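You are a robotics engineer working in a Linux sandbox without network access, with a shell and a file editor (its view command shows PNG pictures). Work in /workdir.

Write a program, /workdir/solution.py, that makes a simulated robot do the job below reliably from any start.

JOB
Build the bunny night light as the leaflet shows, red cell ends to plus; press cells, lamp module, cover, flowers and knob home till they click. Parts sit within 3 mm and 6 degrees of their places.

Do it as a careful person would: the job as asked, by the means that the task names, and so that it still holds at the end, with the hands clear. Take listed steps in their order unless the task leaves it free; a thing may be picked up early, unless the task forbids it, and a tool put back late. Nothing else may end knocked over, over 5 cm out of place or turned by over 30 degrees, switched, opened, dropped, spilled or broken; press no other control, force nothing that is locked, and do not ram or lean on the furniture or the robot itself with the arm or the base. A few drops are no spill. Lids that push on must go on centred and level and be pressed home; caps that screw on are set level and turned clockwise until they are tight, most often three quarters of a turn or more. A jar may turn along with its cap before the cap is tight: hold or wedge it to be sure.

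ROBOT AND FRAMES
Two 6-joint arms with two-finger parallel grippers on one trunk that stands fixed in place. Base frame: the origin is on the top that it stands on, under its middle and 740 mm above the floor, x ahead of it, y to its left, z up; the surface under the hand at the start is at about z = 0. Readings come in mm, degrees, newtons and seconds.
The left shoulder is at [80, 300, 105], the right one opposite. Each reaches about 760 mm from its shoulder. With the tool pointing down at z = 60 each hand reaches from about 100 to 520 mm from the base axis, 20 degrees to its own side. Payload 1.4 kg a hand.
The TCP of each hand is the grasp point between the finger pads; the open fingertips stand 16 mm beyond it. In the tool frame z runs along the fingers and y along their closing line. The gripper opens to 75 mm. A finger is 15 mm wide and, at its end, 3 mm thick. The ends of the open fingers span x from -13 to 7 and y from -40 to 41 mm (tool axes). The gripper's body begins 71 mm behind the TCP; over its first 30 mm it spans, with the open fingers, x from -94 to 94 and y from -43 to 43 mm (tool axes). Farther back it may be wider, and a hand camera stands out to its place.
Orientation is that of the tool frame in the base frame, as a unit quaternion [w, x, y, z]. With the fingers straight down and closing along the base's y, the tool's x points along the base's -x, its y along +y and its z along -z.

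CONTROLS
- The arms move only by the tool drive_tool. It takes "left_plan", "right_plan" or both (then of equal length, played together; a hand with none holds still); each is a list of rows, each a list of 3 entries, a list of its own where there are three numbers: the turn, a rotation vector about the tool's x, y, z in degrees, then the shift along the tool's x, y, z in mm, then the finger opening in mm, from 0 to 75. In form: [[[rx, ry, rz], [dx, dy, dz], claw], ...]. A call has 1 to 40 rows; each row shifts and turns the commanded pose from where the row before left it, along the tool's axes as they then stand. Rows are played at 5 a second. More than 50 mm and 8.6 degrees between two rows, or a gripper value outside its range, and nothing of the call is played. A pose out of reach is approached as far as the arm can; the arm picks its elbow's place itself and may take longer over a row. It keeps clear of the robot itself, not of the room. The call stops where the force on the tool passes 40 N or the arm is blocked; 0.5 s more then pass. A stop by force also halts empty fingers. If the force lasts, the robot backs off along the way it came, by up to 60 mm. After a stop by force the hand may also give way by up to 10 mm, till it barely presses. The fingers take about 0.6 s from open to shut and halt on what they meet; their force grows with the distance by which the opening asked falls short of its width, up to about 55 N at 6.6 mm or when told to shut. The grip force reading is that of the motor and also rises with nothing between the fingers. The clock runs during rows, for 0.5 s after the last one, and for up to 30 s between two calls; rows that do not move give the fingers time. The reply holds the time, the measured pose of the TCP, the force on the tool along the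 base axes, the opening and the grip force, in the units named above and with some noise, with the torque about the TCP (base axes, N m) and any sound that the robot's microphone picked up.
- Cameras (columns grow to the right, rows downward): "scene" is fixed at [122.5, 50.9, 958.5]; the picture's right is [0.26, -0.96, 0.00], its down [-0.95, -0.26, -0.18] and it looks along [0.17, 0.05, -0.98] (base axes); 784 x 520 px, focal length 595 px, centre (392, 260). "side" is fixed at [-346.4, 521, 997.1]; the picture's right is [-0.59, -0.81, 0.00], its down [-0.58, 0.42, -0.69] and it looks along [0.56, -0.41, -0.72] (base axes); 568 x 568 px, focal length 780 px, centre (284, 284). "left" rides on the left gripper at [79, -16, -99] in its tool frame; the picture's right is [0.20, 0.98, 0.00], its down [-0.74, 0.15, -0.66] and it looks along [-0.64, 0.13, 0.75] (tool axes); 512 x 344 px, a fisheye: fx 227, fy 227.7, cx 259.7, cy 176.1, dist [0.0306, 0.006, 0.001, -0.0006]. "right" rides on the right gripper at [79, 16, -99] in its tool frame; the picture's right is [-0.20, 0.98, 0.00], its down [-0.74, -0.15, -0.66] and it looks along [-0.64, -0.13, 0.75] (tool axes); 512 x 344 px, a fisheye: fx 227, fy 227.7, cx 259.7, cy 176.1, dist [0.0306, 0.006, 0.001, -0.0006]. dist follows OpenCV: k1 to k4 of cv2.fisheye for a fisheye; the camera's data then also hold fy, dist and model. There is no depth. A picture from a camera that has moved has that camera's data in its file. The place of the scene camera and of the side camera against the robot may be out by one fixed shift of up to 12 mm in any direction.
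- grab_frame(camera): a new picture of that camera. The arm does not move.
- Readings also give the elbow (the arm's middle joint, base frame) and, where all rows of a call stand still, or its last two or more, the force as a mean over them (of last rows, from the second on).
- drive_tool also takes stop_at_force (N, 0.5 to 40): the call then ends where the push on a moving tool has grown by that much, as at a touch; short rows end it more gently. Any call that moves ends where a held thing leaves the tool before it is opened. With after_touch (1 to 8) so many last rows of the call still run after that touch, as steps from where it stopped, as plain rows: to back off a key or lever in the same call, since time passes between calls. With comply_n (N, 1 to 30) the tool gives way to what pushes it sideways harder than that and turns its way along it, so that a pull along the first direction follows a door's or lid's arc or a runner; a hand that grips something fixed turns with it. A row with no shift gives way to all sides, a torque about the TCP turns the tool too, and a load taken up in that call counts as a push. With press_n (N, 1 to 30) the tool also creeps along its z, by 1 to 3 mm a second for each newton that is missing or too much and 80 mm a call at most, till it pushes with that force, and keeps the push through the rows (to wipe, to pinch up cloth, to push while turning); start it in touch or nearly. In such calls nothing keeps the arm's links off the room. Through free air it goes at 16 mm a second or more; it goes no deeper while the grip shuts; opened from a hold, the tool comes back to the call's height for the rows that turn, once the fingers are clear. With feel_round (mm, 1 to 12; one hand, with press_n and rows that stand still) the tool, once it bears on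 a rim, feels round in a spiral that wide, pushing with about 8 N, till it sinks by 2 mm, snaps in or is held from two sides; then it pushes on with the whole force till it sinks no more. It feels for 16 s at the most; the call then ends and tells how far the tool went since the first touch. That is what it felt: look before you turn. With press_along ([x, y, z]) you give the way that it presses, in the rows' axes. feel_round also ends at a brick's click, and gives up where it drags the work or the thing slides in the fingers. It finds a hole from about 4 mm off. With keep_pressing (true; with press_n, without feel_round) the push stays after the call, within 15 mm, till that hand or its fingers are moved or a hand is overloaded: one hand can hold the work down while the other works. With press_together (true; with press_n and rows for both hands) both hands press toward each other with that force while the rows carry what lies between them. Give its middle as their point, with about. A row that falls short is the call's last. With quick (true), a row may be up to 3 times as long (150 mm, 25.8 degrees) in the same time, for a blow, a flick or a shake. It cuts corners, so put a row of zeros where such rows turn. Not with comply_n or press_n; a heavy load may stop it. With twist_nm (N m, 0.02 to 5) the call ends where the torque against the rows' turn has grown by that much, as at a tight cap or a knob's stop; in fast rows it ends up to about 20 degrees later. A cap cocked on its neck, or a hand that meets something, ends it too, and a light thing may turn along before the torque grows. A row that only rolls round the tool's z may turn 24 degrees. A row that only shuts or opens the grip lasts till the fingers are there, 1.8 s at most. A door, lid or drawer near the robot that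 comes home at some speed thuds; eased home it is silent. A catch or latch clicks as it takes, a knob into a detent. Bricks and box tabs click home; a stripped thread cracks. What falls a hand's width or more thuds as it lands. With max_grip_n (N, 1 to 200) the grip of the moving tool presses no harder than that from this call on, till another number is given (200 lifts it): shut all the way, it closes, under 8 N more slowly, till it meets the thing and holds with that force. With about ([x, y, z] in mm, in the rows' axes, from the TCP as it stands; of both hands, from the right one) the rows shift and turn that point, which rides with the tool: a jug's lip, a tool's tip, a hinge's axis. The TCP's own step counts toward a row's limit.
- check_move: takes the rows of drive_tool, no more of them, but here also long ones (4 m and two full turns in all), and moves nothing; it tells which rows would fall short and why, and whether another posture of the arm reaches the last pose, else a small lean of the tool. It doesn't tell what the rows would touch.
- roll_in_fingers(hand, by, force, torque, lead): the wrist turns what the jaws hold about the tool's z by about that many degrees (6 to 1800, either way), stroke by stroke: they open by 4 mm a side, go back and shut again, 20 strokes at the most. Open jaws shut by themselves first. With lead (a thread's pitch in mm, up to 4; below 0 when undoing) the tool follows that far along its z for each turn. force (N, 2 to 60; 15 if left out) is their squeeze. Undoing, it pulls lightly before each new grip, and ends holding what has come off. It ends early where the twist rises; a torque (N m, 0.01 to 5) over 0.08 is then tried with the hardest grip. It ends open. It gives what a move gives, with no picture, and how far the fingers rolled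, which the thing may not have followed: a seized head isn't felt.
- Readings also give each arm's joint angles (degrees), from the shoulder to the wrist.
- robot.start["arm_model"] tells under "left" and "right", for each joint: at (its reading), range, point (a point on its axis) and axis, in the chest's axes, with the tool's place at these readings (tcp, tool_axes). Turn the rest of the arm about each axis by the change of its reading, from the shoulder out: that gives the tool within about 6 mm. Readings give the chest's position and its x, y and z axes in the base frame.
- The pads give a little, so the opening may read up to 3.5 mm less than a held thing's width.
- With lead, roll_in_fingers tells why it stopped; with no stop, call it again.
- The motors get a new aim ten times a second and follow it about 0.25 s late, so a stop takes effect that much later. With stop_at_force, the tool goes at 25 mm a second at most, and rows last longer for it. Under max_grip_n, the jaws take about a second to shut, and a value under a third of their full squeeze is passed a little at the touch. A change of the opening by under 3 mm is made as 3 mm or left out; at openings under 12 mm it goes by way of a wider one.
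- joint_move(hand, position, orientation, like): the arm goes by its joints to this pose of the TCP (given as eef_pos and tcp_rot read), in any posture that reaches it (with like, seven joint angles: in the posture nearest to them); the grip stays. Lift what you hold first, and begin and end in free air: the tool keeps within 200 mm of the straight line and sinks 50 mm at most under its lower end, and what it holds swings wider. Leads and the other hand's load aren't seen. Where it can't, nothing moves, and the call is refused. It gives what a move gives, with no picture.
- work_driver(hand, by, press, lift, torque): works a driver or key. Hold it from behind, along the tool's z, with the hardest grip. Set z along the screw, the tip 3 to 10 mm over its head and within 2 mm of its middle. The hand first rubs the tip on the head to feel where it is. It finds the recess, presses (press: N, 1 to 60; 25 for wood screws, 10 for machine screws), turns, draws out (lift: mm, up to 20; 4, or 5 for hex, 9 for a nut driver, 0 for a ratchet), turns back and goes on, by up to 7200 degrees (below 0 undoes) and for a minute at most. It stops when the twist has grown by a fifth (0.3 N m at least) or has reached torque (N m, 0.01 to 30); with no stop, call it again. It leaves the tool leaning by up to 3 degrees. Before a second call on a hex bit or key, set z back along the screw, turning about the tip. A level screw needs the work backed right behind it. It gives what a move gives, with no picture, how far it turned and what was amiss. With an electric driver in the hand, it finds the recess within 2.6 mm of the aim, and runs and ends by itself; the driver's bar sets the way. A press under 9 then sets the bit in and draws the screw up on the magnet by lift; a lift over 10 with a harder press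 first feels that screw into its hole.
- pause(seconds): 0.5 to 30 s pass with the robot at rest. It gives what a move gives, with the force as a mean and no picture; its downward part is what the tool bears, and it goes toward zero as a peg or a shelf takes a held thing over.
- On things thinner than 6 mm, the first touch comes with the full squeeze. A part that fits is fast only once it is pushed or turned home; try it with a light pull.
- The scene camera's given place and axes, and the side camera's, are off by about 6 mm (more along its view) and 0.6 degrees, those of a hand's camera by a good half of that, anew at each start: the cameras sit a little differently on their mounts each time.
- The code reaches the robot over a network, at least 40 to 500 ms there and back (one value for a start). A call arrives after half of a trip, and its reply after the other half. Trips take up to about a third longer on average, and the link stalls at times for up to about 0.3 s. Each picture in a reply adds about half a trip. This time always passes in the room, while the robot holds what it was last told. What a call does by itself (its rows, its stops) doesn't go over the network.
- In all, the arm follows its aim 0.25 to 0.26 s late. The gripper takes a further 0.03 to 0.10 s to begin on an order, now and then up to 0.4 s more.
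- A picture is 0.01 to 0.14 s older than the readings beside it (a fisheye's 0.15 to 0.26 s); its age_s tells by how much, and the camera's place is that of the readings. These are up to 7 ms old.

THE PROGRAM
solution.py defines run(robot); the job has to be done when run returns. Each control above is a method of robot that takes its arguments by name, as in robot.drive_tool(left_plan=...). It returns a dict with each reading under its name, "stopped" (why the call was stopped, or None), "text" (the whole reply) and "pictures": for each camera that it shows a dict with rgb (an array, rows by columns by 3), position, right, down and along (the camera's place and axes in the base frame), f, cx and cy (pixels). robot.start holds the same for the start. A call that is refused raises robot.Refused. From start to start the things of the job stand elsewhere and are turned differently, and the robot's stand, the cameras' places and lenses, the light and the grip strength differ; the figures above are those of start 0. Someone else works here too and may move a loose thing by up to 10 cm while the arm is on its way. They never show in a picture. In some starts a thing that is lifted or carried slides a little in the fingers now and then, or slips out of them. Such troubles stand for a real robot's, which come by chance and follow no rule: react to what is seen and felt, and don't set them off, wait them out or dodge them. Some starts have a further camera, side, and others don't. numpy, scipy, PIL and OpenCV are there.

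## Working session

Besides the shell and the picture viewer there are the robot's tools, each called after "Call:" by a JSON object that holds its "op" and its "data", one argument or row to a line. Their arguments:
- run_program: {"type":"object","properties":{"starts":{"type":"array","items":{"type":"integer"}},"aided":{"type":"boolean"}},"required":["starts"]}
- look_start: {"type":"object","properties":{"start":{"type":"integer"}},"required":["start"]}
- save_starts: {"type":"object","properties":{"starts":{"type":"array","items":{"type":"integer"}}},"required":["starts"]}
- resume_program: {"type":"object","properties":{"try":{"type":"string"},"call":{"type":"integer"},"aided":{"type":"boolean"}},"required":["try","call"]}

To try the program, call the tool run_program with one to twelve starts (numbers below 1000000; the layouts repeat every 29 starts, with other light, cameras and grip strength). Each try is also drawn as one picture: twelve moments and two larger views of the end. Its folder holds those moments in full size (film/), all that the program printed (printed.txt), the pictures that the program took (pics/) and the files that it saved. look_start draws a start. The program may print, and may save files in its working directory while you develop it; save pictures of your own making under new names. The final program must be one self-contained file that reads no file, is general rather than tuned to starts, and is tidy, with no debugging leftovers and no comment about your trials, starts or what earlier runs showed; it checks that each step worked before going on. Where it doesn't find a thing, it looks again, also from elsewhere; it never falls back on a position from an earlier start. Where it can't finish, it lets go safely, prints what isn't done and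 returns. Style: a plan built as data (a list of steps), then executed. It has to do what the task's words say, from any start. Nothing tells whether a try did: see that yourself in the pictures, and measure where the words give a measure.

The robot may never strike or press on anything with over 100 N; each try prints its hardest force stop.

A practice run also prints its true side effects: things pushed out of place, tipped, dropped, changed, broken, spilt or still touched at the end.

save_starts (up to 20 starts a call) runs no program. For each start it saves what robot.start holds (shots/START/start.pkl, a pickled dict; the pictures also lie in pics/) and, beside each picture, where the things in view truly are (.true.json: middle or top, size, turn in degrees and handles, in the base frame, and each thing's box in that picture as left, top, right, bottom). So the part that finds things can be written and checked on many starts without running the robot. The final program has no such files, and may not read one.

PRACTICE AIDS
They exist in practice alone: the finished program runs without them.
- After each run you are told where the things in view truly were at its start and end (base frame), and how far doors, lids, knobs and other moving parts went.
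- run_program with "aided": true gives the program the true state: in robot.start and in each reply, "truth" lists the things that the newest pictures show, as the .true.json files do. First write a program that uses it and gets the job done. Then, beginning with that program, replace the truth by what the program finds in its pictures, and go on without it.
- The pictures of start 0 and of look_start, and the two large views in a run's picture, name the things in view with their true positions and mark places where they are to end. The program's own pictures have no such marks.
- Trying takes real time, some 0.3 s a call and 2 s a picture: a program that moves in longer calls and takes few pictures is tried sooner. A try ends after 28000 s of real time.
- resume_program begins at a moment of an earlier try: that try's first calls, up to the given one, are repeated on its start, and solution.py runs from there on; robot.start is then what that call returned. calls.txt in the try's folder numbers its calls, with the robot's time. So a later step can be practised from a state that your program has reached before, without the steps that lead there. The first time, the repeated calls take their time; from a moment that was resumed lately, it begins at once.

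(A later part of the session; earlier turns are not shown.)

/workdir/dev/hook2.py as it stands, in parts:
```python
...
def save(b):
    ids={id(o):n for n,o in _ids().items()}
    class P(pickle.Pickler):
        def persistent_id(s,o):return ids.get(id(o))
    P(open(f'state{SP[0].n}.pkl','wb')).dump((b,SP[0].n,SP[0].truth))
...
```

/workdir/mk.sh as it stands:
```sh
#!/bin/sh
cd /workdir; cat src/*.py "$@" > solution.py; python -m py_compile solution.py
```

```bash
cd /workdir && sed -n 1,400p src/f_bench.py
```

```text
# ----------------------------------------------------------------------------
# Finding things: their look from above is swept over the picture of the table.
# ----------------------------------------------------------------------------

AREA = np.array([[-60.0, -560.0], [720.0, 560.0]])  # the corners of the part of the table that matters


class Thing(Body):
    def __init__(self, kind):
        super().__init__(None, np.eye(4))
        self.kind, self.name, self.solids = kind, kind.name, []
        self.add(kind.solids, np.eye(4))
        self.deck = {MAT: BOARD, TRAY: BOARD, BASE: PLATE}.get(kind, 0.0)  # the height at which others can stand on it
        self.parts = []  # (thing, pose in this one's frame) of what has been fitted to it
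        self.astray = False  # it has left the place where it was first seen

    def add(self, solids, T):
        """Make these solids, at the pose T in its own frame, a part of the thing."""
        self.solids = self.solids + [(apply(T, points), colour) for points, colour in solids]
        self.shape = Shape(self.solids, self.kind.plain)
        self.outer = self.shape.points[ConvexHull(self.shape.points).vertices]
        self.middle = (self.outer.min(0) + self.outer.max(0)) / 2
        self.radius = np.linalg.norm(self.outer - self.middle, axis=1).max()

    @property
    def sighted(self):
        return self.edges >= 12 and self.seen > self.kind.enough

    @property
    def hidden(self):
        return self.edges < max(15, self.radius)

    @property
    def may_lie(self):
        return self.astray or self.kind is BUNNY

    @property
    def top(self):
        return apply(self.T, self.outer)[:, 2].max()

    def rests(self):
        """The poses in which it may be on level ground, about the origin."""
        yield np.eye(4)
        for tilt, roll in self.kind.lying:
            T = turn(x=tilt) @ turn(z=roll)
            yield shift(*-apply(T, self.middle)[:2], -apply(T, self.outer)[:, 2].min()) @ T

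    def off(self, T):
        """How far, on average, the thing's outer points are from where they would be at the pose T."""
        if not self.kind.period:
            T = T @ turn(z=yaw_of(inv(T) @ self.T))
        return float(np.linalg.norm(apply(T, self.outer) - apply(self.T, self.outer), axis=1).mean())

    def covers(self, places, margin=0.0):
        """Whether these places lie under the thing."""
        sides = ConvexHull(apply(self.T, self.outer)[:, :2]).equations
        return (places[..., :2] @ sides[:, :2].T + sides[:, 2]).max(-1) < margin


def disc(cells):
    return cv2.getStructuringElement(cv2.MORPH_ELLIPSE, (2 * cells + 1,) * 2)


def grown(mask, cells):
    return cv2.dilate(mask.astype(np.uint8), disc(cells)) > 0


def grain(image):
    """How strongly an image changes at each place, and twice the direction in which it does, as a complex number."""
    slope = np.gradient(np.atleast_3d(image), axis=0) + 1j * np.gradient(np.atleast_3d(image), axis=1)
    return (slope ** 2).sum(-1)


def end_for_end(thing, T):
    return T @ pose(thing.middle) @ turn(x=180) @ pose(-thing.middle)


def wrong_way_round(view, thing):
    """Whether a thing whose ends look alike turns the other one to the camera: only its foot has a dark middle."""
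    facing = thing.T[:3, 2] @ unit(view.T[:3, 3] - apply(thing.T, thing.middle))
    end = thing.T @ shift(z=2 * thing.middle[2] * (facing > 0))
    rings = [view.project(apply(end, lathe([(radius, 0)]))) for radius in (1.8, thing.kind.rim)]
    middle, rim = (np.median(sample(view.tones, pixels)[:, 0]) for pixels in rings)
    shown = abs(facing) > 0.45 and view.shows(rings[1]).all() and sample(view.screened, rings[0] / 4).max() < 0.5
    return shown and (middle < rim - 0.4 if facing > 0 else middle > rim - 0.2)


def guesses(view, thing, rest, level, others, count):
    """The poses, each `rest` turned and shifted, that best show the thing's colours and outline among the others."""
    radius = np.linalg.norm(apply(rest, thing.outer)[:, :2], axis=1).max()
    cell = float(np.clip(radius / 13, 1.5, 4))
    n = int(radius / cell) + 6
    heights, which = thing.shape.from_above(rest, np.dstack(np.mgrid[-n:n + 1, -n:n + 1] * cell))
    grid = np.dstack(np.mgrid[60:AREA[1, 0]:cell, AREA[0, 1]:AREA[1, 1]:cell])
    tones = cv2.GaussianBlur(view.tones, (0, 0), max(0.3, 0.3 * cell * view.f[0] / view.T[2, 3]))
    explained = np.zeros(tones.shape[:2], np.uint8)
    for other in others:
        for pixel in Edges(view, other, others).pixels():
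            cv2.circle(explained, pixel.round().astype(int).tolist(), 4, 1, -1)

    def at_height_of(mask):
        pixels = view.project(np.dstack([grid, np.full(grid.shape[:2], level + np.median(heights[mask]))]))
        shown = view.shows(pixels) & (sample(view.screened, pixels / 4)[..., 0] < 0.5)
        return sample(tones, pixels), shown, sample(explained, pixels, cv2.INTER_NEAREST)[..., 0] == 0

    def swept(image, kernel, yaw):
        kernel = cv2.warpAffine(np.float32(kernel), cv2.getRotationMatrix2D((n, n), yaw, 1), kernel.shape)
        return cv2.filter2D(np.float32(image), -1, kernel, borderType=cv2.BORDER_CONSTANT)

    layers = []
    for colour in sorted({solid[3] for solid in thing.shape.solids}):
        mask = np.isin(which, [k for k, solid in enumerate(thing.shape.solids) if solid[3] == colour])
        if mask.sum() >= 6:
            seen, shown, _ = at_height_of(mask)
            around = grown(mask, 4) & ~grown(mask, 1)
            like = np.exp(-3 * unlike(seen, tone(np.array(colour, float)))) * shown
            layers.append((like, mask / mask.sum() - 0.5 * around / around.sum(), mask.sum() ** 0.25))
    seen, shown, new = at_height_of(grown(which < 0, 1) & (which >= 0))
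    edges, rim = grain(seen) * shown * new, grain(cv2.GaussianBlur(np.float32(which >= 0), (0, 0), 0.8))
    edges, rim = edges / (np.abs(edges) + 0.04 ** 2), rim / np.abs(rim).sum()

    period = thing.kind.period if abs(rest[2, 2]) > 0.99 else 360
    yaws = np.linspace(0, period, int(period * np.radians(radius / cell) / 3) + 1, endpoint=False)
    scores = []
    for yaw in yaws:
        turned = rim * np.exp(2j * np.radians(yaw))
        outline = swept(edges.real, turned.real, yaw) + swept(edges.imag, turned.imag, yaw)
        colours = sum(w * np.log(np.maximum(swept(like, kernel, yaw), 0) + 0.03) for like, kernel, w in layers)
        scores.append(np.exp(colours / sum(w for _, _, w in layers)) * (np.maximum(outline, 0) + 0.1))
    scores, found = np.array(scores), []
    for other in others:
        if thing.astray and other.deck:
            sights = view.project(np.dstack([grid, np.full(grid.shape[:2], level + apply(rest, thing.middle)[2])]))
            for part, seat in other.parts:
                if part.kind is thing.kind:
                    middle = apply(other.T @ seat, part.middle)
                    scores *= np.linalg.norm(view.on_level(sights, middle[2]) - middle, axis=-1) > 12
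        elif (other.kind in BOARDS) == (thing.kind in BOARDS):
            scores *= ~other.covers(grid, 4)
    for _ in range(count):
        k, i, j = np.unravel_index(scores.argmax(), scores.shape)
        found.append((shift(*grid[i, j], level) @ turn(z=yaws[k]) @ rest, scores[k, i, j]))
        alike = np.abs(wrap(yaws - yaws[k], period or 360)) < 40
        scores[alike] *= np.linalg.norm(grid - grid[i, j], axis=-1) > 0.7 * radius
    return found


# ----------------------------------------------------------------------------
# The bench: where everything stands, kept up to date from the pictures.
# ----------------------------------------------------------------------------

SAME = np.eye(6)
FLAT = np.array([3.0, 3.0, 0.15, 0.1, 0.1, 7.0])  # the doubt about a thing that has been spotted on level ground
VAGUE = np.array([40.0, 40.0, 0.15, 0.1, 0.1, 4.0])  # about a tall one
LYING = np.array([3.0, 3.0, 0.8, 4.0, 4.0, 8.0])  # about one that has fallen over
ASKEW = np.array([4.0, 4.0, 3.0, 8.0, 8.0, 8.0])  # about one that may lean
PERCHED = np.array([5.0, 5.0, 8.0, 11.0, 11.0, 8.0])  # and about one that has come down on the night light's parts
SLIDES = (([0.5, 0.2, 0.4, 0.3, 0.5, 0.5], 1.25),  # how a load may have moved between the pads, and how likely that is
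          ([2.0, 0.3, 4.0, 0.5, 3.0, 1.5], 1.0),
          ([4.0, 0.5, 5.0, 2.0, 14.0, 3.0], 0.85))


class Bench:
    def __init__(self, robot):
        self.robot, self.belief, self.standing = robot, Belief(), []
        self.arms = {side: Arm(robot, side, self.belief) for side in ("left", "right")}
        self.cameras = {name: Offsets(self.belief, [9, 9, 10, 0.5, 0.5, 0.5])
                        for name in ("scene", "side") if name in robot.start["pictures"]}
        for side, arm in self.arms.items():
            arm.find_fingers(robot.start["pictures"][side])

    def stand(self, thing, T, spread):
        """From now on the thing stands at T, give or take this spread."""
        thing.T = T
        self.belief.loosen(thing, spread, keep=0)
        if thing not in self.standing:
            self.standing.append(thing)

    def all(self, kind):
        return [thing for thing in self.standing if thing.kind is kind]

    def levels(self, places):
        """The height of the table, board or base at each place."""
        decks = [thing.deck * thing.covers(places) for thing in self.standing if thing.deck]
        return np.max(decks + [np.zeros(places.shape[:-1])], 0)

    def overview(self, camera):
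        """Take a picture with a fixed camera, and update that camera and the things in view from it."""
        view = View(self.robot.grab_frame(camera=camera)["pictures"][camera])
        view.T = view.prior = nudge(view.T, self.cameras[camera].value)
        view.screens = [(Shape([(points, None) for points in arm.hull()]), inv(view.T)) for arm in self.arms.values()]
        view.terms = {self.cameras[camera]: SAME}
        self.register(view)
        return view

    def look(self, arm):
        """Take a picture with the hand's camera, and update the arm, its grip and the things in view from it."""
        view = arm.view()
        if arm.load:
            self.check_grip(arm, view)
            view.screens.append((Shape([(points, None) for points, _ in arm.load.solids]), inv(arm.mount) @ arm.grip))
        self.register(view)
        return view

    def check_grip(self, arm, view):
        """See whether the load has slid or turned between the pads."""
        part, axes, outcomes = arm.load, np.kron(np.eye(2), arm.T[:3, :3]), []
        part.prior = arm.T @ arm.grip
        from_pads = lever(part.prior[:3, 3] - apply(arm.T, PADS)) @ axes
        for spread, favour in SLIDES:
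            spread, part.T = from_pads @ np.diag(spread) ** 2 @ from_pads.T, part.prior
            edges = Edges(view, part, [part], view.spacing)
            if len(edges.points) >= 12:
                part.T = nudge(part.T, likeliest([edges], spread, part.T[:3, 3], 1000))
                fit(view, [part], [part], [part], spread, (2, 1.5, 1.5))
                if part.sighted:
                    outcomes.append((part.merit * favour, part.T))
        if outcomes:
            part.T = max(outcomes, key=lambda outcome: outcome[0])[1]
            if part.off(part.prior) > 1.0:
                arm.grip = inv(arm.T) @ part.T

    def register(self, view):
        """Fit the camera and all that stands in its view to the picture, and learn from that."""
        for thing in self.standing:
            thing.prior, thing.seen, thing.edges = thing.T, 0.0, 0
            self.belief.loosen(thing, [0.1, 0.1, 0.01, 0.003, 0.003, 0.05])
        sets = [Edges(view, thing, self.standing, 2 * view.spacing)
                for thing in self.standing if thing.kind is not LEAFLET]
        sets = sorted((e for e in sets if len(e.points) >= 6), key=lambda e: -len(e.points))
        if not sets:
            return
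        shown, eye = [e.body for e in sets], view.T[:3, 3]
        spread = self.belief.spread(self.belief.link([view.terms] + [{thing: SAME} for thing in shown]))
        relative = np.c_[-SAME, lever(eye - shown[0].T[:3, 3])]
        doubt = 2 * relative @ spread[:12, :12] @ relative.T + np.diag([1.5, 1.5, 1.0, 0.2, 0.2, 0.2]) ** 2
        view.T = nudge(view.T, -likeliest(sets, doubt, eye, int(np.clip(25 * np.trace(doubt[:3, :3]), 500, 5000))))
        fit(view, self.standing, shown, [view] + shown, spread, (4, 3, 2))
        for thing in shown:
            if not thing.sighted:
                thing.T = thing.prior
        self.learn(view, [thing for thing in shown if thing.sighted])

    def learn(self, view, things):
        """Finish the fit of the camera and these things, and take it into the belief."""
        if not things:
            view.T = view.prior
            return
        link = self.belief.link([view.terms] + [{thing: SAME} for thing in things])
        information = fit(view, self.standing, things, [view] + things, self.belief.spread(link), (2, 1.5))
        change = np.concatenate([gap(x.prior, x.T) for x in [view] + things])
        for thing in things:
            thing.T = thing.prior
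        self.belief.learn(link, change, information)
        for x in [view] + self.standing:
            x.prior = x.T

    def footings(self, view, thing, T):
        """The ways in which a thing that was spotted at T may stand there, as (pose, spread, favour)."""
        if thing.kind in BOARDS + (LEAFLET,):
            return [(T, FLAT if thing.kind in BOARDS else VAGUE, 1.0)]
        middle, ways = apply(T, thing.middle), []
        if not fallen(T):
            T = pose(middle) @ turn(z=yaw_of(T)) @ pose(-thing.middle)
        low, sight = apply(T, thing.outer)[:, 2].min() if fallen(T) else T[2, 3], middle - view.T[:3, 3]
        for level in sorted({0.0} | {other.deck for other in self.standing if other is not thing}):
            there = pose(sight / sight[2] * (level - low)) @ T
            on = self.levels(apply(there, thing.outer)) == level
            if level:
                if self.levels(apply(there, thing.middle)) == level:
                    ways.append((there, LYING if fallen(T) else FLAT, 1.0))
                if on.any() and not on.all() and not thing.deck:
                    ways.append((there if fallen(T) else self.propped(thing, there, sight), ASKEW, 0.97))
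                if on.any() and level > BOARD:
                    ways.append((pose(sight / sight[2] * 10) @ there, PERCHED, 0.9))
            elif (on.any() or thing.deck) and (fallen(T) or not thing.kind.pegged):
                ways.append((there, LYING if fallen(T) else FLAT, 1.0))
        return ways

    def propped(self, thing, T, sight):
        """How a thing that is seen along this line at T stands, with part of its sole on a board."""
        sole = np.linspace(0, thing.outer[thing.outer[:, 2] < 0.5], 12).reshape(-1, 3)
        middle, flat = apply(T, thing.middle), turn(z=yaw_of(T))
        for _ in range(3):
            ground = apply(T, sole)
            ground[:, 2] = self.levels(ground)
            if np.ptp(ground[:, 2]) > PLATE:
                break
            planes = ConvexHull(np.vstack([ground, ground - UP]), qhull_options="QJ").equations
            planes = planes[planes[:, 2] > 0.05]
            heights = -(planes[:, :2] @ middle[:2] + planes[:, 3]) / planes[:, 2]
            normal = planes[heights.argmin(), :3]
            tilt = min(np.degrees(np.arccos(min(normal[2], 1))), 18)
            middle = middle + sight / sight[2] * (heights.min() + thing.middle[2] - middle[2])
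            T = pose(middle, rot(unit(np.cross(UP, normal)) * tilt)) @ flat @ pose(-thing.middle)
        return T

    def reconsider(self, thing, view):
        """Where a thing fits the picture poorly, try the other ways in which it may stand there."""
        if thing.seen < 0.8:
            leaning = [(thing.T, ASKEW, 0.9)] if thing.astray or tilt_of(thing.T) > 1 else []
            self.choose(thing, view, self.footings(view, thing, thing.T) + leaning, 1.15 * thing.merit)
        shaded = thing.kind.plain and norm(thing.T[:3, 3] - view.T[:3, 3]) < 170
        if thing.seen < (0.5 if shaded else 0.9 if view.dist is None else 0.8) and thing.may_lie:
            starts = [way for T in self.variants(view, thing) for way in self.footings(view, thing, T)]
            self.choose(thing, view, starts, 1.1 * thing.merit)
        if thing.astray and thing.kind.rim and thing.sighted and view.dist is not None and wrong_way_round(view, thing):
            self.stand(thing, end_for_end(thing, thing.T), LYING)

    def variants(self, view, thing):
        """The few poses about the thing's place, each a rest or its own pose turned, that best fit the picture."""
        middle, scored = apply(thing.T, thing.middle), []
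        others = [other for other in self.standing if other is not thing]
        shifts = np.pad(np.mgrid[-8:9, -8:9].reshape(2, -1).T, ((0, 0), (0, 4)))
        for rest, angle in itertools.product([thing.T, *thing.rests()], range(0, 360, 20)):
            if abs(rest[2, 2]) < 0.99 or angle < max(thing.kind.period, 1):
                T = turn(z=angle) @ rest
                body = Body(thing.shape, pose(middle - apply(T, thing.middle)) @ T)
                edges = Edges(view, body, others + [body], view.spacing)
                if len(edges.points) >= 12:
                    scores = edges.scan(shifts, middle, 80, 2.2) * len(edges.points) ** 0.2
                    scored.append((scores.max(), nudge(body.T, shifts[scores.argmax()])))
        return [T for _, T in sorted(scored, key=lambda pair: -pair[0])[:8]]

    def tryout(self, view, thing, T, spread):
        """Fit the thing, which is about at T, to the picture; gives the pose that the camera has in that fit."""
        bodies = [other for other in self.standing if other is not thing] + [thing]
        joint = np.zeros((12, 12))
        joint[:6, :6] = self.belief.spread(self.belief.link([view.terms]))
        about_middle = lever(T[:3, :3] @ -thing.middle)
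        joint[6:, 6:] = about_middle @ np.diag(spread) ** 2 @ about_middle.T
        thing.T, thing.prior, thing.seen, thing.edges = T, T, 0.0, 0
        edges = Edges(view, thing, bodies, view.spacing)
        if len(edges.points) >= 12:
            thing.T = nudge(T, likeliest([edges], joint[6:, 6:], T[:3, 3], 1500))
            fit(view, bodies, [thing], [view, thing], joint, (3, 2, 1.5))
        camera, view.T = view.T, view.prior
        return camera

    def choose(self, thing, view, starts, least=0.0):
        """Stand the thing where it fits best, from one of these (pose, spread, favour), if that beats `least`."""
        before, best = (thing.T, thing.seen, thing.edges), None
        for start, spread, favour in starts:
            if thing.kind.rim and start[:3, 2] @ before[0][:3, 2] < -0.7:
                start = end_for_end(thing, start)
            camera = self.tryout(view, thing, start, spread)
            points, sight = apply(thing.T, thing.outer), thing.T[:3, 3] - view.T[:3, 3]
            afloat = (points[:, 2] - self.levels(points)).min()
            if spread is ASKEW and afloat > 1.5:
                start, spread = pose(-afloat * sight / sight[2]) @ thing.T, LYING
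                camera = self.tryout(view, thing, start, spread)
            if thing.sighted and thing.seen > 0.5 and thing.merit * favour > least:
                least, best = thing.merit * favour, (start, spread, thing.T, camera)
        thing.T, thing.seen, thing.edges = before
        if best:
            start, spread, T, view.T = best
            self.stand(thing, start, spread * (8, 8, 1, 1, 1, 2))
            thing.prior, thing.T = start, T
            if thing.kind is not LEAFLET:
                self.learn(view, [thing])
            view.T = view.prior
        return best is not None

    def find(self, thing, view):
        """Search the whole picture for the thing, and stand it where it is; tells whether it was there."""
        rests = thing.rests() if thing.may_lie else [np.eye(4)]
        others = [other for other in self.standing if other is not thing]
        level = 0 if thing.kind in BOARDS + (LEAFLET,) else BOARD / 2
        spotted = [guess for rest in rests for guess in guesses(view, thing, rest, level, others, 4)]
        spotted.sort(key=lambda guess: -guess[1])
        likely, unlikely = [], []
        for T, score in spotted[:max(5, len(spotted) // 3)]:
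            if score > 0.02:
                starts = unlikely if score < 0.6 * spotted[0][1] else likely
                starts += [(T, spread, favour * score ** 0.3) for T, spread, favour in self.footings(view, thing, T)]
        found = self.choose(thing, view, likely) or self.choose(thing, view, unlikely)
        if found and thing.may_lie:
            self.reconsider(thing, view)
        return found
```

```bash
cd /workdir && python3 - <<'E'
from PIL import Image, ImageDraw
r='runs/038_start77777/pics/'
names=('133_left','135_left','139_left','142_left','144_left','147_left','157_left','168_left')
W=Image.new('RGB',(1600,800))
for i,n in enumerate(names):
    im=Image.open(r+n+'.png').convert('RGB').crop((180,70,340,230)).resize((400,400),Image.LANCZOS)
    im=im.point(lambda v:int(255*(v/255)**0.7))
    ImageDraw.Draw(im).text((4,4),n,fill='yellow')
    W.paste(im,(400*(i%4),400*(i//4)))
W.save('dev/v.png')
r='runs/038_start222/pics/'
names=('035_left','038_left','043_left','047_left','049_left','064_left','069_left','086_left','106_left','113_left','126_left','133_left')
W=Image.new('RGB',(1536,344*4))
for i,n in enumerate(names):
    im=Image.open(r+n+'.png').convert('RGB')
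    ImageDraw.Draw(im).text((4,4),n,fill='yellow')
    W.paste(im,(512*(i%3),344*(i//3)))
W.save('dev/v2.png')
E
```

```text
(no output)
```

View /workdir/dev/v.png

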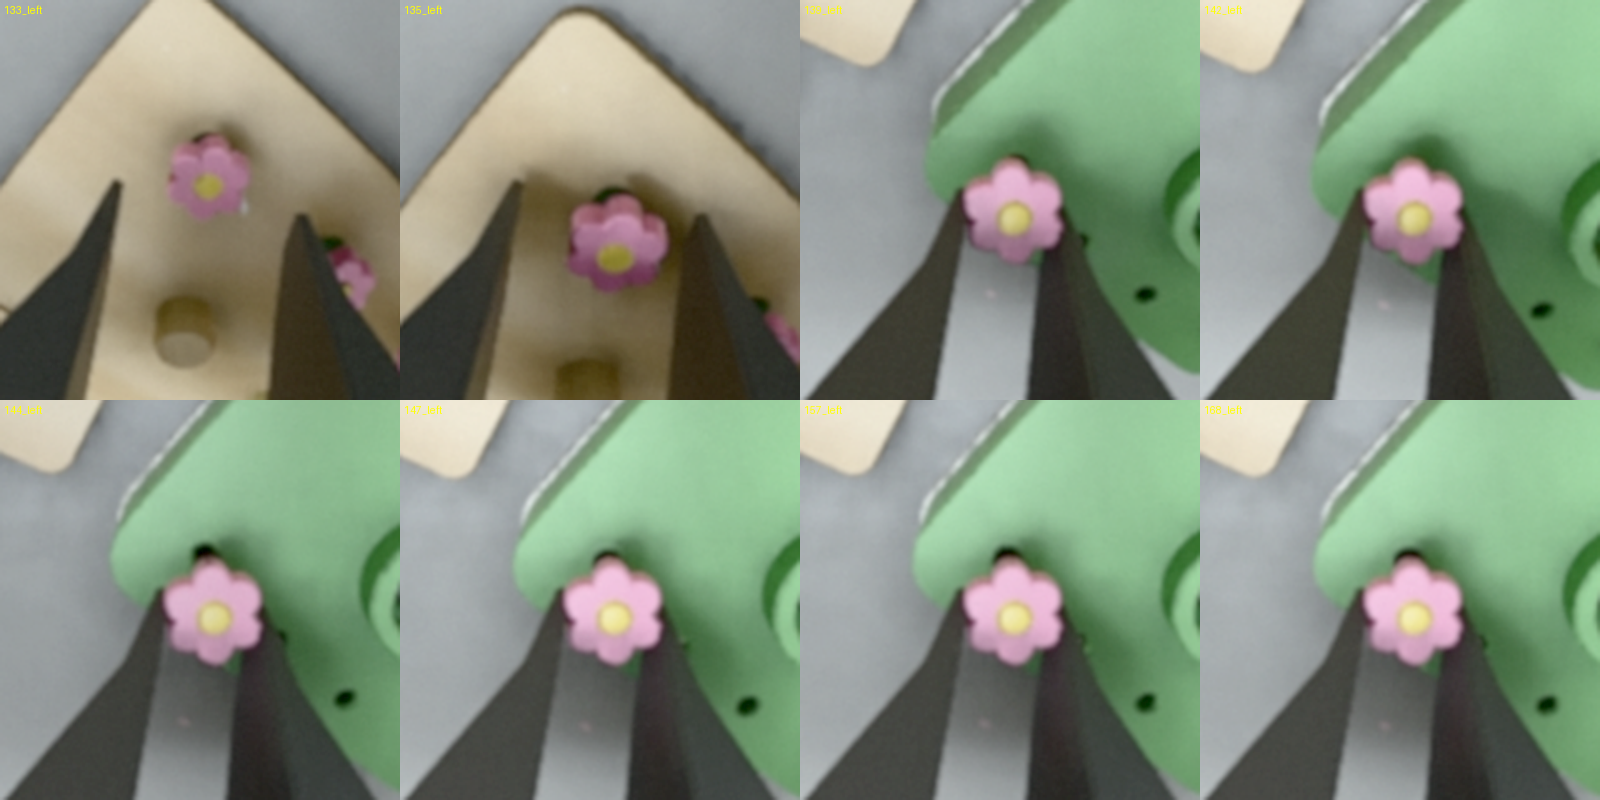

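View /workdir/dev/v2.png

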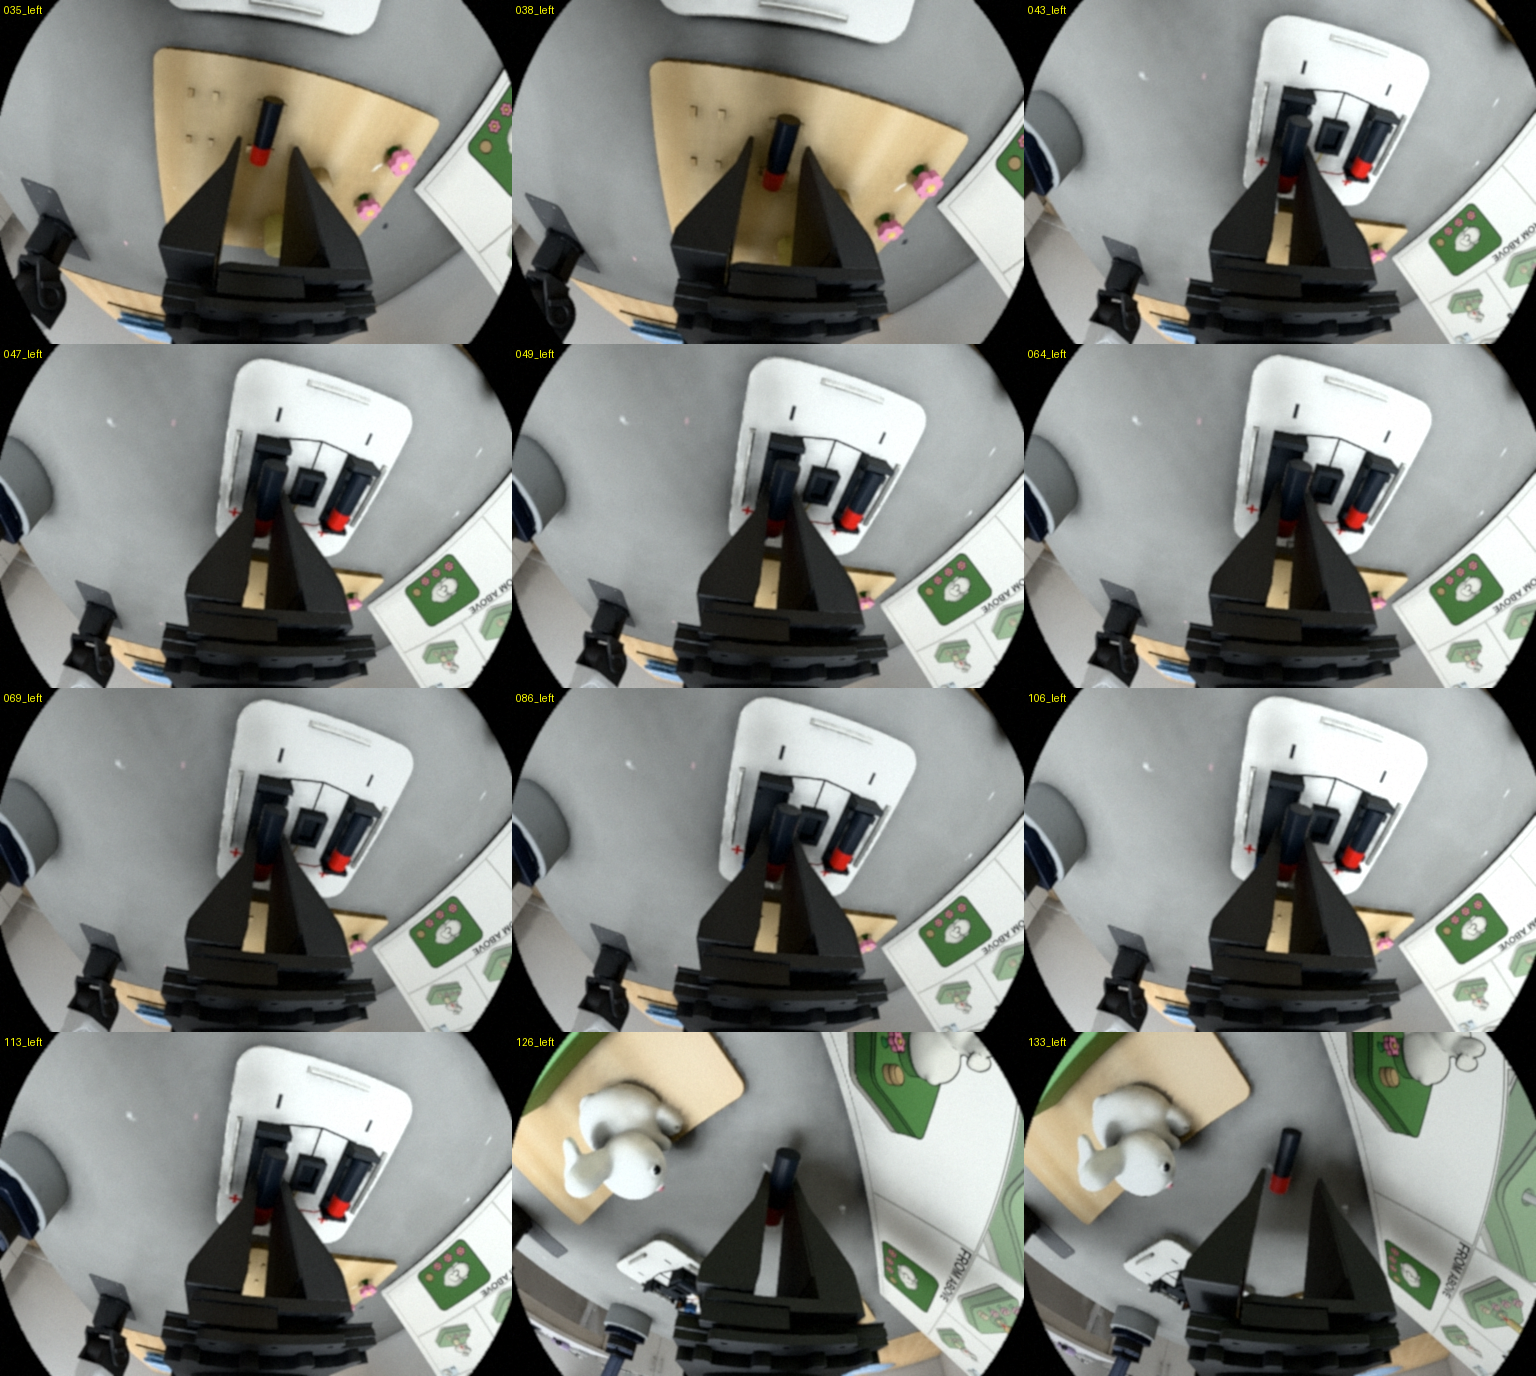

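```bash
cd /workdir && ./mk.sh dev/hook.py dev/hook2.py && cat dev/hook.py dev/hook2.py && ls dev/*.py | tr '\n' ' ' && grep -l check_grip dev/*.py; cat src/c_vision.py
```

```text
import pickle,time
np.set_printoptions(precision=1,suppress=True,linewidth=170)
LOG={'views':[],'calls':[]}
class Spy:
    def __init__(s,robot):
        s.rb=robot;s.start=robot.start;s.Refused=robot.Refused;s.truth={};s.n=0;s.t=robot.start.get('t',0);s.upd(robot.start);s.last=robot.start
    def upd(s,r):
        if r.get('truth'):
            s.now=r['truth']
            for n in {t['name'] for t in r['truth']}: s.truth[n]=[t for t in r['truth'] if t['name']==n]
    def __getattr__(s,name):
        def f(**k):
            r=getattr(s.rb,name)(**k);s.upd(r);s.n+=1;s.t=r.get('t',s.t)
            if name!='grab_frame':
                s.last=r
                ex=[l for l in r['text'].split('\n') if not l.startswith(('left_','right_','chest','t:')) and 'joints allow' not in l and 'stops so far' not in l]
                if ex:print('  !!',s.n,s.t,[e[:200] for e in ex])
            else: s.pic=r['pictures'][k['camera']];s.cam=k['camera']
            return r
        return f
def dump(): pickle.dump(LOG,open('shots.pkl','wb'))
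def tool(p,yaw=0,tilt=0): return pose(p)@turn(z=yaw)@turn(y=-tilt)@DOWN
import traceback
TN={'base':'night light base','cell':'battery cell','lamp module':'lamp module','cover':'green lamp cover','flower':'pink flower peg','knob':'wooden dimmer knob','diffuser':'yellow diffuser','bunny':'hollow bunny shade','cover board':'night light cover board','fittings board':'night light fittings board','leaflet':'night light leaflet'}
CEN={'base':(0,0,29),'cell':(0,0,7),'lamp module':(0,0,16),'cover':(0,0,23),'flower':(0,0,7),'knob':(0,0,8.5),'diffuser':(0,0,17.5),'bunny':(-9.85,-.35,38.5),'cover board':(0,0,4.5),'fittings board':(0,0,6),'leaflet':(0,20,133)}
LF=open('log.txt','w');SP=[None]
def log(*a):print(f'{SP[0].n:3d} {SP[0].t:6.1f}',*a,file=LF,flush=True)
_print=print
def print(*a,**k):
    if 'file' in k:return _print(*a,**k)
    log('>>',*a)
    if not str(a[0]).startswith('  !!'):_print(f'[{SP[0].n}]',*a)
def trux(name,p):
    c=SP[0].truth.get(TN[name]);return min(c,key=lambda t:norm(np.array(t['centre'])-p)) if c else None
def est(th,T=None):
    T=th.T if T is None else T;p=apply(T,CEN[th.name]);x=trux(th.name,p)
    return f'{th.name} {p} y{yaw_of(T):.0f} t{tilt_of(T):.0f}'+(f" TRUE {np.int_(x['centre'])} y{x['yaw']:.0f} t{x['tilt']}" if x else '')
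def helderr(b,arm):
    T=arm.T@arm.grip;p=apply(T,CEN[arm.load.name]);x=trux(arm.load.name,p)
    if not x:return ''
    d=[(np.array(trux(t.name,c)['centre'])-c,1/(norm(c-p)+30)**2) for t in b.standing if t.kind in(BASE,MAT,TRAY) for c in [apply(t.T,CEN[t.name])]];d=[(a,w) for a,w in d if norm(a)<12]
    e=x['centre']-p-sum(a*w for a,w in d)/(sum(w for a,w in d)+1e-12);per=arm.load.kind.period
    return f" ERR {e@arm.T[:3,:3]} y{wrap(x['yaw']-yaw_of(T),per) if per else 0:.0f} t{tilt_of(T):.0f}/{x['tilt']}"
def wrapm(cls,name,after=None,before=None):
    f=getattr(cls,name)
    def g(s,*a,**k):
        c=before(s,*a) if before else None
        r=f(s,*a,**k)
        if after:after(s,r,c,*a)
        return r
    setattr(cls,name,g)
def snap(b,v,arm=None):
    pic=dict(b.robot.pic);pic['rgb']=cv2.imencode('.jpg',pic['rgb'][...,:3],[cv2.IMWRITE_JPEG_QUALITY,98,cv2.IMWRITE_JPEG_SAMPLING_FACTOR,cv2.IMWRITE_JPEG_SAMPLING_FACTOR_444])[1]
    LOG['views'].append(dict(n=b.robot.n,cam=b.robot.cam,pic=pic,T=v.T,things=[(t.name,t.T,t.seen,t.edges,t.solids if t.kind is BASE else None) for t in b.standing],truth=getattr(b.robot,'now',None),
       arms={h:dict(T=a.T,q=a.q,width=a.width,mount=a.mount,load=a.load and a.load.name,grip=a.grip) for h,a in b.arms.items()}))
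def seenl(b):return ' '.join(f"{'mat' if t.kind is MAT else t.name[:4]}{t.seen*100:.0f}" for t in b.standing if t.edges>=12)
def a_look(b,v,c,arm):
    snap(b,v,arm);g=f' GRIP {gap(c[1],arm.grip)}' if arm.load and c[1] is not arm.grip else ''
    log(f"  look#{len(LOG['views'])-1} {arm.side[0]} j",gap(c[0],arm.T)[:3],seenl(b),(f'| held {arm.load.seen:.2f}/{arm.load.edges}'+helderr(b,arm) if arm.load else '')+g)
wrapm(Bench,'look',a_look,lambda b,arm:(arm.T,arm.grip))
wrapm(Bench,'overview',lambda b,v,c,cam:(snap(b,v),log(f"  {cam}#{len(LOG['views'])-1}",seenl(b))))
wrapm(Bench,'find',lambda b,r,c,th,*a:r or log('  find',th.name+' NONE'))
wrapm(Bench,'choose',lambda b,r,c,th,*a:r and log('  find',est(th)+f' seen {th.seen:.2f}'))
wrapm(Builder,'pick',lambda b,r,c,part,way:log('  picked w',way.arm.width,'grip err',gap(inv(way.hold),way.arm.grip)) if r else log('  REPLAN'),
      lambda b,part,way:log('PICK',way.arm.side,f'effort {way.effort:.0f} tool {(part.T@way.hold)[:3,2]}',est(part)))
wrapm(Builder,'insert',None,lambda b,arm,seat,*a:(setattr(b,'seat_',seat),log('INSERT',est(b.base))))
def rel(b,arm):
    if not hasattr(b,'seat_') or not arm.load:return ''
    P=arm.T@arm.grip;g=gap(b.base.T@b.seat_,P);return f"off {g[:3]} ang {g[3:]} F {b.robot.last[arm.side+'_force']} w {arm.width}"
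wrapm(Builder,'rest_on',lambda b,r,c,arm,*a:log(f'  rest {r:.1f}',rel(b,arm)))
wrapm(Builder,'press',lambda b,r,c,arm,*a:log('  press',arm.clicks>c,rel(b,arm)),lambda b,arm,*a:arm.clicks)
wrapm(Builder,'set_down',None,lambda b,arm,spot:log('SET DOWN',*((spot[:3,3],round(tilt_of(spot))) if spot is not None else ())))
def a_fit(b,r,c,step,whim):
    th=Thing(step.kind);log('DONE',est(th,b.base.T@b.seat_),'|',est(b.base))
wrapm(Builder,'fit_part',a_fit)
def _ids():return {n:o for n,o in globals().items() if isinstance(o,Kind) or (isinstance(o,type) and o.__module__==Kind.__module__)}|{'robot':SP[0]}
def save(b):
    ids={id(o):n for n,o in _ids().items()}
    class P(pickle.Pickler):
        def persistent_id(s,o):return ids.get(id(o))
    P(open(f'state{SP[0].n}.pkl','wb')).dump((b,SP[0].n,SP[0].truth))
def load(path):
    ids=_ids()
    class U(pickle.Unpickler):
        def persistent_load(s,n):return ids[n]
    b,SP[0].n,SP[0].truth=U(open('/workdir/runs/'+path,'rb')).load();return b
_run=run
def run(robot):
    SP[0]=Spy(robot)
    try:_run(SP[0])
    except Exception:_print('CRASH',''.join([l for l in traceback.format_exc().splitlines(True) if '~~' not in l and '^^' not in l][-7:]))
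    finally:log('cpu',time.process_time());dump()
wrapm(Builder,'let_go',None,lambda b,arm,*a:log('  let go',rel(b,arm)))
dev/ast1.py dev/base0.py dev/base1.py dev/base2.py dev/base3.py dev/base4.py dev/bun0.py dev/bun1.py dev/bun2.py dev/bun3.py dev/bun4.py dev/bun5.py dev/bun6.py dev/bun7.py dev/cal.py dev/det0.py dev/det1.py dev/e1.py dev/e10.py dev/e11.py dev/e11a.py dev/e12.py dev/e13.py dev/e2.py dev/e3.py dev/e4.py dev/e5.py dev/e6.py dev/e7.py dev/e8.py dev/e9.py dev/ed.py dev/err1.py dev/err2.py dev/err3.py dev/err4.py dev/err5.py dev/fing.py dev/fing2.py dev/fing3.py dev/fit1.py dev/fit2.py dev/fl1.py dev/fr.py dev/fr2.py dev/grip1.py dev/gt.py dev/hand.py dev/head0.py dev/head1.py dev/hld.py dev/hook.py dev/hook2.py dev/kin.py dev/kn0.py dev/kn1.py dev/lay.py dev/leaf.py dev/lf1.py dev/lib.py dev/mont.py dev/ov1.py dev/plan0.py dev/plan1.py dev/plan2.py dev/plan3.py dev/plan4.py dev/plan5.py dev/plan6.py dev/pr.py dev/pure_v1.py dev/scn.py dev/sh.py dev/t.py dev/t2.py dev/thr.py dev/tr.py dev/u.py dev/pure_v1.py


# ----------------------------------------------------------------------------
# Vision: shapes are drawn into pictures and their edges fitted to the real ones.
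# ----------------------------------------------------------------------------

VEIL = 70.0  # added to a colour, it makes the camera's response to shade about proportional
SHADE = 0.35  # light and shade can change the step in brightness at an edge by this much
DUSK = 1.6  # and a tall thing close under the hand can look this much darker


class Body:
    """A shape at the pose T; the last fit saw the part `seen` of its `edges`."""

    def __init__(self, shape, T):
        self.shape, self.T, self.prior = shape, T, T
        self.seen, self.edges = 0.0, 0

    @property
    def merit(self):
        return self.seen * (self.seen * self.edges) ** 0.2

    def correct(self, d):
        self.T = nudge(self.T, d)


class View:
    """A picture with its lens, and the pose T of its camera."""

    def __init__(self, picture):
        u, _, vt = np.linalg.svd(np.c_[picture["right"], picture["down"], picture["along"]])
        self.T = self.prior = pose(picture["position"], u @ vt)
        self.f = np.array([picture["f"], picture.get("fy", picture["f"])], float)
        self.centre = np.array([picture["cx"], picture["cy"]], float)
        self.dist = np.array(picture["dist"], float) if picture.get("model") == "fisheye" else None
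        self.rgb = balanced(picture["rgb"])
        self.tones = tone(cv2.GaussianBlur(self.rgb, (0, 0), 0.8)).astype(np.float32)
        self.size = np.array(self.rgb.shape[1::-1])
        self.spacing = 2.0 if self.dist is None else 3.0  # pixels between the points of an edge
        self.screens = []  # (shape, pose in the camera's frame) of what stands in the way
        self.terms = {}  # how the camera's pose follows from the belief

    def bend(self, angle):
        return angle * np.polyval(np.r_[self.dist[::-1], 1.0], angle ** 2)

    def project(self, points, T=None):
        T = self.T if T is None else T
        p = (np.asarray(points, float) - T[:3, 3]) @ T[:3, :3]
        if self.dist is None:
            return p[..., :2] / np.maximum(p[..., 2:], 1e-6) * self.f + self.centre
        r = np.maximum(np.hypot(p[..., 0], p[..., 1]), 1e-9)
        return p[..., :2] * (self.bend(np.arctan2(r, p[..., 2])) / r)[..., None] * self.f + self.centre

    def rays(self, pixels):
        m = (np.asarray(pixels, float) - self.centre) / self.f
        r = np.maximum(np.linalg.norm(m, axis=-1, keepdims=True), 1e-9)
        angle = np.arctan(r)
        if self.dist is not None:
            angle = r
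            for _ in range(5):
                angle = angle * r / self.bend(angle)
        return np.concatenate([m / r * np.sin(angle), np.cos(angle)], -1) @ self.T[:3, :3].T

    def on_level(self, pixels, z):
        """Where the rays through these pixels meet the height z."""
        rays, eye = self.rays(pixels), self.T[:3, 3]
        return eye + rays * ((z - eye[2]) / np.minimum(rays[..., 2], -1e-6))[..., None]

    def shows(self, pixels, margin=3):
        inside = ((pixels > margin) & (pixels < self.size - 1 - margin)).all(-1)
        if self.dist is not None:
            inside &= np.linalg.norm(pixels - self.centre, axis=-1) < 0.485 * self.size[0] - margin
        return inside

    def screened(self):
        """An image of a quarter of the size: 1 where something stands in the way."""
        pixels = np.dstack(np.meshgrid(*(np.arange(0, n, 4) for n in self.size)))
        return np.float32(self.cast([], pixels.reshape(-1, 2))[1] >= 0).reshape(pixels.shape[:2])

    def cast(self, bodies, pixels):
        """For each pixel: the depth, the body (-1: none) and its shaded colour (NaN: unknown)."""
        rays = self.rays(pixels)
        depth, owner, colour = np.full(len(rays), np.inf), np.full(len(rays), -1), np.full((len(rays), 3), np.nan)
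        for k, body in enumerate(list(bodies) + [Body(shape, self.T @ T) for shape, T in self.screens]):
            R = body.T[:3, :3]
            d, which, normal = body.shape.cast(apply(inv(body.T), self.T[:3, 3]), rays @ R)
            hit = d < depth
            palette = np.array([solid[3] or (np.nan,) * 3 for solid in body.shape.solids], float)
            depth[hit], owner[hit] = d[hit], k
            light = 0.66 + 0.34 * np.maximum(normal[hit] @ R[2], -0.3)
            if body.shape.plain:
                light[:] = 0.9
            colour[hit] = (palette[which[hit]] + VEIL) * light[:, None] - VEIL
        return depth, owner, colour


def balanced(rgb):
    """The picture as floats, with the colour cast taken out and the grey table top at a set brightness."""
    image = np.asarray(rgb, np.float32)[..., :3]
    few = image[::4, ::4].reshape(-1, 3)
    few = few[(few.min(1) > 45) & (few.max(1) < 245)]
    if len(few) < 50:
        return image
    chroma = np.log(few[:, ::2] / few[:, 1:2])
    grey = np.zeros(2)
    for width in (0.16, 0.1, 0.06, 0.04, 0.04):
        weight = np.exp(-0.5 * ((chroma - grey) ** 2).sum(1) / width ** 2) + 1e-9
        grey = weight @ chroma / weight.sum()
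    order = np.argsort(few[:, 1])
    level = few[order, 1][np.searchsorted(np.cumsum(weight[order]), weight.sum() / 2)]
    gain = np.clip(140 / level, 0.8, 1.3) * np.exp([-grey[0], 0, -grey[1]])
    return image * gain.astype(np.float32)


def sample(image, pixels, how=cv2.INTER_LINEAR):
    flat = np.asarray(pixels, np.float32).reshape(-1, 2)
    padded = np.zeros((-(-len(flat) // 1024) * 1024 or 1024, 2), np.float32)
    padded[:len(flat)] = flat
    values = cv2.remap(image, padded.reshape(-1, 1024, 2), None, how, borderMode=cv2.BORDER_REPLICATE)
    return values.reshape(len(padded), -1)[:len(flat)].reshape(*pixels.shape[:-1], -1)


def tone(rgb):
    """Log brightness and two colour contrasts, which shade hardly changes."""
    r, g, b = np.moveaxis(np.log(np.maximum(rgb, 0) + VEIL), -1, 0)
    return np.stack([(r + g + b) / 2, 2.7 * (r - g), 2.7 * (g - b)], -1)


def unlike(seen, due):
    """How badly two tones agree (about 1 for plainly different things), forgiving light and shade."""
    light, u, v = np.moveaxis(seen - due, -1, 0)
    vivid = np.hypot(due[..., 1], due[..., 2])
    paler = (u * due[..., 1] + v * due[..., 2]) / (vivid + 1e-6)
    return ((light / 0.8) ** 2 + (paler / (0.32 + 0.45 * vivid)) ** 2
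            + (u * u + v * v - paler ** 2) / (0.32 + 0.15 * vivid) ** 2)


class Edges:
    """The edges that a body should show in a view, with the tones on both of their sides."""

    def __init__(self, view, body, bodies, spacing=3.0, side=1.3):
        eye = view.T[:3, 3]
        points, tangents, solid = body.shape.outline(apply(inv(body.T), eye), spacing / view.f[0])
        world = apply(body.T, points)
        pixels = view.project(world)
        keep = view.shows(pixels, 5) & np.array([s[3] is not None for s in body.shape.solids])[solid]
        points, world, pixels = points[keep], world[keep], pixels[keep]
        run = unit(view.project(world + 0.05 * tangents[keep] @ body.T[:3, :3].T) - pixels)
        normal = np.c_[run[:, 1], -run[:, 0]]
        cast = view.cast(bodies, np.vstack([pixels, pixels - side * normal, pixels + side * normal]))
        depth, owner, colour = (c.reshape(3, len(pixels), *c.shape[1:]) for c in cast)
        tones, known = tone(colour[1:]), ~np.isnan(colour[1:, :, 0])
        keep = (depth[0] > np.linalg.norm(world - eye, axis=1) - 0.6) & (known | (owner[1:] < 0)).all(0)
        keep &= (owner[1:] == list(bodies).index(body)).any(0)
        keep &= ~known.all(0) | (np.linalg.norm(tones[1] - tones[0], axis=1) > 0.15)
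        self.view, self.body = view, body
        self.points, self.normal, self.tones = points[keep], normal[keep], tones[:, keep]
        self.dusk = (body.shape.plain & (depth[0, keep, None, None] < 175)) * np.array([DUSK, 0, 0])

    def pixels(self, T=None, camera=None):
        return self.view.project(apply(self.body.T if T is None else T, self.points), camera)

    def likeness(self, before, after):
        """How much the tones on both sides, given as (edge, try, 3), look like those of each edge."""
        dues = [due + np.clip(seen - due, -self.dusk, 0) for seen, due in zip((before, after), self.tones[:, :, None])]
        step, want = after - before, dues[1] - dues[0]
        want = unit(np.clip(step, want - (SHADE, 0, 0), want + (SHADE, 0, 0)))
        size = np.linalg.norm(step, axis=-1)
        agree = np.nan_to_num((step * want).sum(-1) / (size + 1e-6), nan=0.8).clip(0, 1) ** 2
        wrong = sum(np.nan_to_num(unlike(seen, due)) for seen, due in zip((before, after), dues))
        return agree * size / (size + 0.12) / (1 + wrong)

    def scan(self, nudges, pivot, most=160, side=1.6):
        """How well the picture shows the body after each of these small nudges about the pivot."""
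        some = copy.copy(self)
        every = slice(None, None, len(self.points) // most + 1)
        some.tones, some.dusk, normal = self.tones[:, every], self.dusk[every], self.normal[every, None]
        world = apply(self.body.T, self.points[every])
        slopes = np.concatenate([np.broadcast_to(np.eye(3), (len(world), 3, 3)),
                                 np.radians(np.cross(np.eye(3), (world - pivot)[:, None]))], 1)
        scores = []
        for batch in np.array_split(nudges, len(nudges) // 1000 + 1):
            pixels = self.view.project(world[:, None] + batch @ slopes)
            sides = (sample(self.view.tones, pixels + s * normal) for s in (-side, side))
            scores.append(np.where(self.view.shows(pixels), some.likeness(*sides), 0.05).mean(0))
        return np.concatenate(scores)

    def match(self, reach):
        """Find each edge along its normal, within `reach` pixels: sets where it was found and how surely."""
        steps = np.arange(-np.ceil(reach) - 2, np.ceil(reach) + 2.1, 0.5)
        start = self.pixels()
        across, along = start[:, None] + steps[:, None] * self.normal[:, None], self.normal[:, None, ::-1] * (1, -1)
        rgb = np.mean([sample(self.view.rgb, across + k * self.view.spacing / 3 * along, cv2.INTER_CUBIC)
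                       for k in (-1, 0, 1)], 0)
        slope = np.linalg.norm(rgb[:, 4:-2] - rgb[:, 2:-4], axis=-1)
        quality = self.likeness(tone(rgb[:, :-6]), tone(rgb[:, 6:]))
        steps, rows = steps[4:-4], np.arange(len(start))
        low, mid, high = slope[:, :-2], slope[:, 1:-1], slope[:, 2:]
        score = ((mid >= low) & (mid > high)) * quality[:, 1:-1] * mid / (mid + 10.0)
        best = (score * np.exp(-0.5 * (steps / reach) ** 2)).argmax(1)
        low, mid, high = low[rows, best], mid[rows, best], high[rows, best]
        offset = steps[best] + 0.25 * ((high - low) / np.maximum(2 * mid - low - high, 1e-6)).clip(-1, 1)
        self.found, self.weight = start + offset[:, None] * self.normal, score[rows, best]

    def error(self, T=None, camera=None):
        return ((self.pixels(T, camera) - self.found) * self.normal).sum(1)


def fit(view, bodies, targets, free, spread, reach=(6, 4, 3, 2, 1.5)):
    """Move what is free (the view, or bodies) till the targets' edges lie on the picture.

    `spread` is the covariance of the free poses about their priors. Sets how much of each target was seen, and
    returns the information that the picture holds about the free poses."""
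    stiff, nudges = np.linalg.inv(spread), np.eye(6) * 0.02
    for k, width in enumerate(reach):
        if k % 2 == 0 or k == len(reach) - 1:
            sets = [e for e in (Edges(view, b, bodies, view.spacing) for b in targets) if len(e.points)]
        slopes = []
        for e in sets:
            e.match(width)
            error, J = e.error(), np.zeros((len(e.points), len(stiff)))
            for x, moved in ((e.body, e.error), (view, lambda T: e.error(camera=T))):
                if x in free:
                    J[:, 6 * free.index(x):][:, :6] = np.array([moved(nudge(x.T, d)) - error for d in nudges]).T / 0.02
            slopes.append(J)
        for scale in (0.7, 0.4, 0.25):
            information, pull = 0 * stiff, stiff @ np.concatenate([gap(x.prior, x.T) for x in free])
            for e, J in zip(sets, slopes):
                error = e.error()
                weight = e.weight / (1 + (error / (scale * width)) ** 2) ** 2 / max(0.5, 0.25 * width) ** 2
                information, pull = information + (J.T * weight) @ J, pull + J.T @ (weight * error)
            for x, d in zip(free, np.linalg.solve(stiff + information, -pull).reshape(-1, 6)):
                x.T = nudge(x.T, d)
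    for body in targets:
        good = [(e.weight > 0.05) & (np.abs(e.error()) < 1.0) for e in sets if e.body is body]
        body.edges = sum(map(len, good))
        body.seen = sum(g.sum() for g in good) / max(body.edges, 1)
    return information


def likeliest(sets, spread, pivot, draws=2000):
    """The nudge about the pivot, drawn from this covariance, with which the edges lie best on the picture."""
    random, root = np.random.default_rng(0), np.linalg.cholesky(spread + 1e-6 * np.eye(6))
    share = unit([len(e.points) ** 0.25 for e in sets]) ** 2
    best = np.zeros((1, 6))
    for width, side, count, keep in ((1.0, 3.0, draws, 12), (0.3, 2.2, 900, 6), (0.1, 1.6, 500, 1)):
        tries = np.vstack([best, best[np.arange(count) % len(best)] + width * random.normal(size=(count, 6))])
        scores = sum(w * e.scan(tries @ root.T, pivot, int(12 + 110 * w), side) for w, e in zip(share, sets))
        best = tries[np.argsort(-scores * np.exp(-0.015 * (tries ** 2).sum(1)))[:keep]]
    return root @ best[0]


class Belief:
    """One Gaussian over small corrections, six numbers each, to the poses of things, arms and cameras."""

    def __init__(self):
        self.owners, self.P = [], np.zeros((0, 0))

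    def loosen(self, owner, spread, keep=1.0):
        """Keep only this part of what is known about the owner, and add a spread to it."""
        if owner not in self.owners:
            self.owners.append(owner)
            self.P = np.pad(self.P, (0, 6))
        k = slice(6 * self.owners.index(owner), 6 * self.owners.index(owner) + 6)
        self.P[k] *= keep
        self.P[:, k] *= keep
        self.P[k, k] += np.diag(np.square(spread))

    def link(self, sums):
        """The matrix that gives some poses' corrections, each a sum {owner: factor} of those kept here."""
        return np.block([[terms.get(owner, np.zeros((6, 6))) for owner in self.owners] for terms in sums])

    def spread(self, link):
        return link @ self.P @ link.T

    def learn(self, link, change, information):
        """Take in a fit that moved the linked poses by `change`."""
        spread = self.spread(link)
        gain = np.linalg.solve(spread, link @ self.P).T
        self.P -= gain @ (spread - np.linalg.inv(np.linalg.inv(spread) + information)) @ gain.T
        self.P = (self.P + self.P.T) / 2
        for owner, d in zip(self.owners, (gain @ change).reshape(-1, 6)):
            owner.correct(d)
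```

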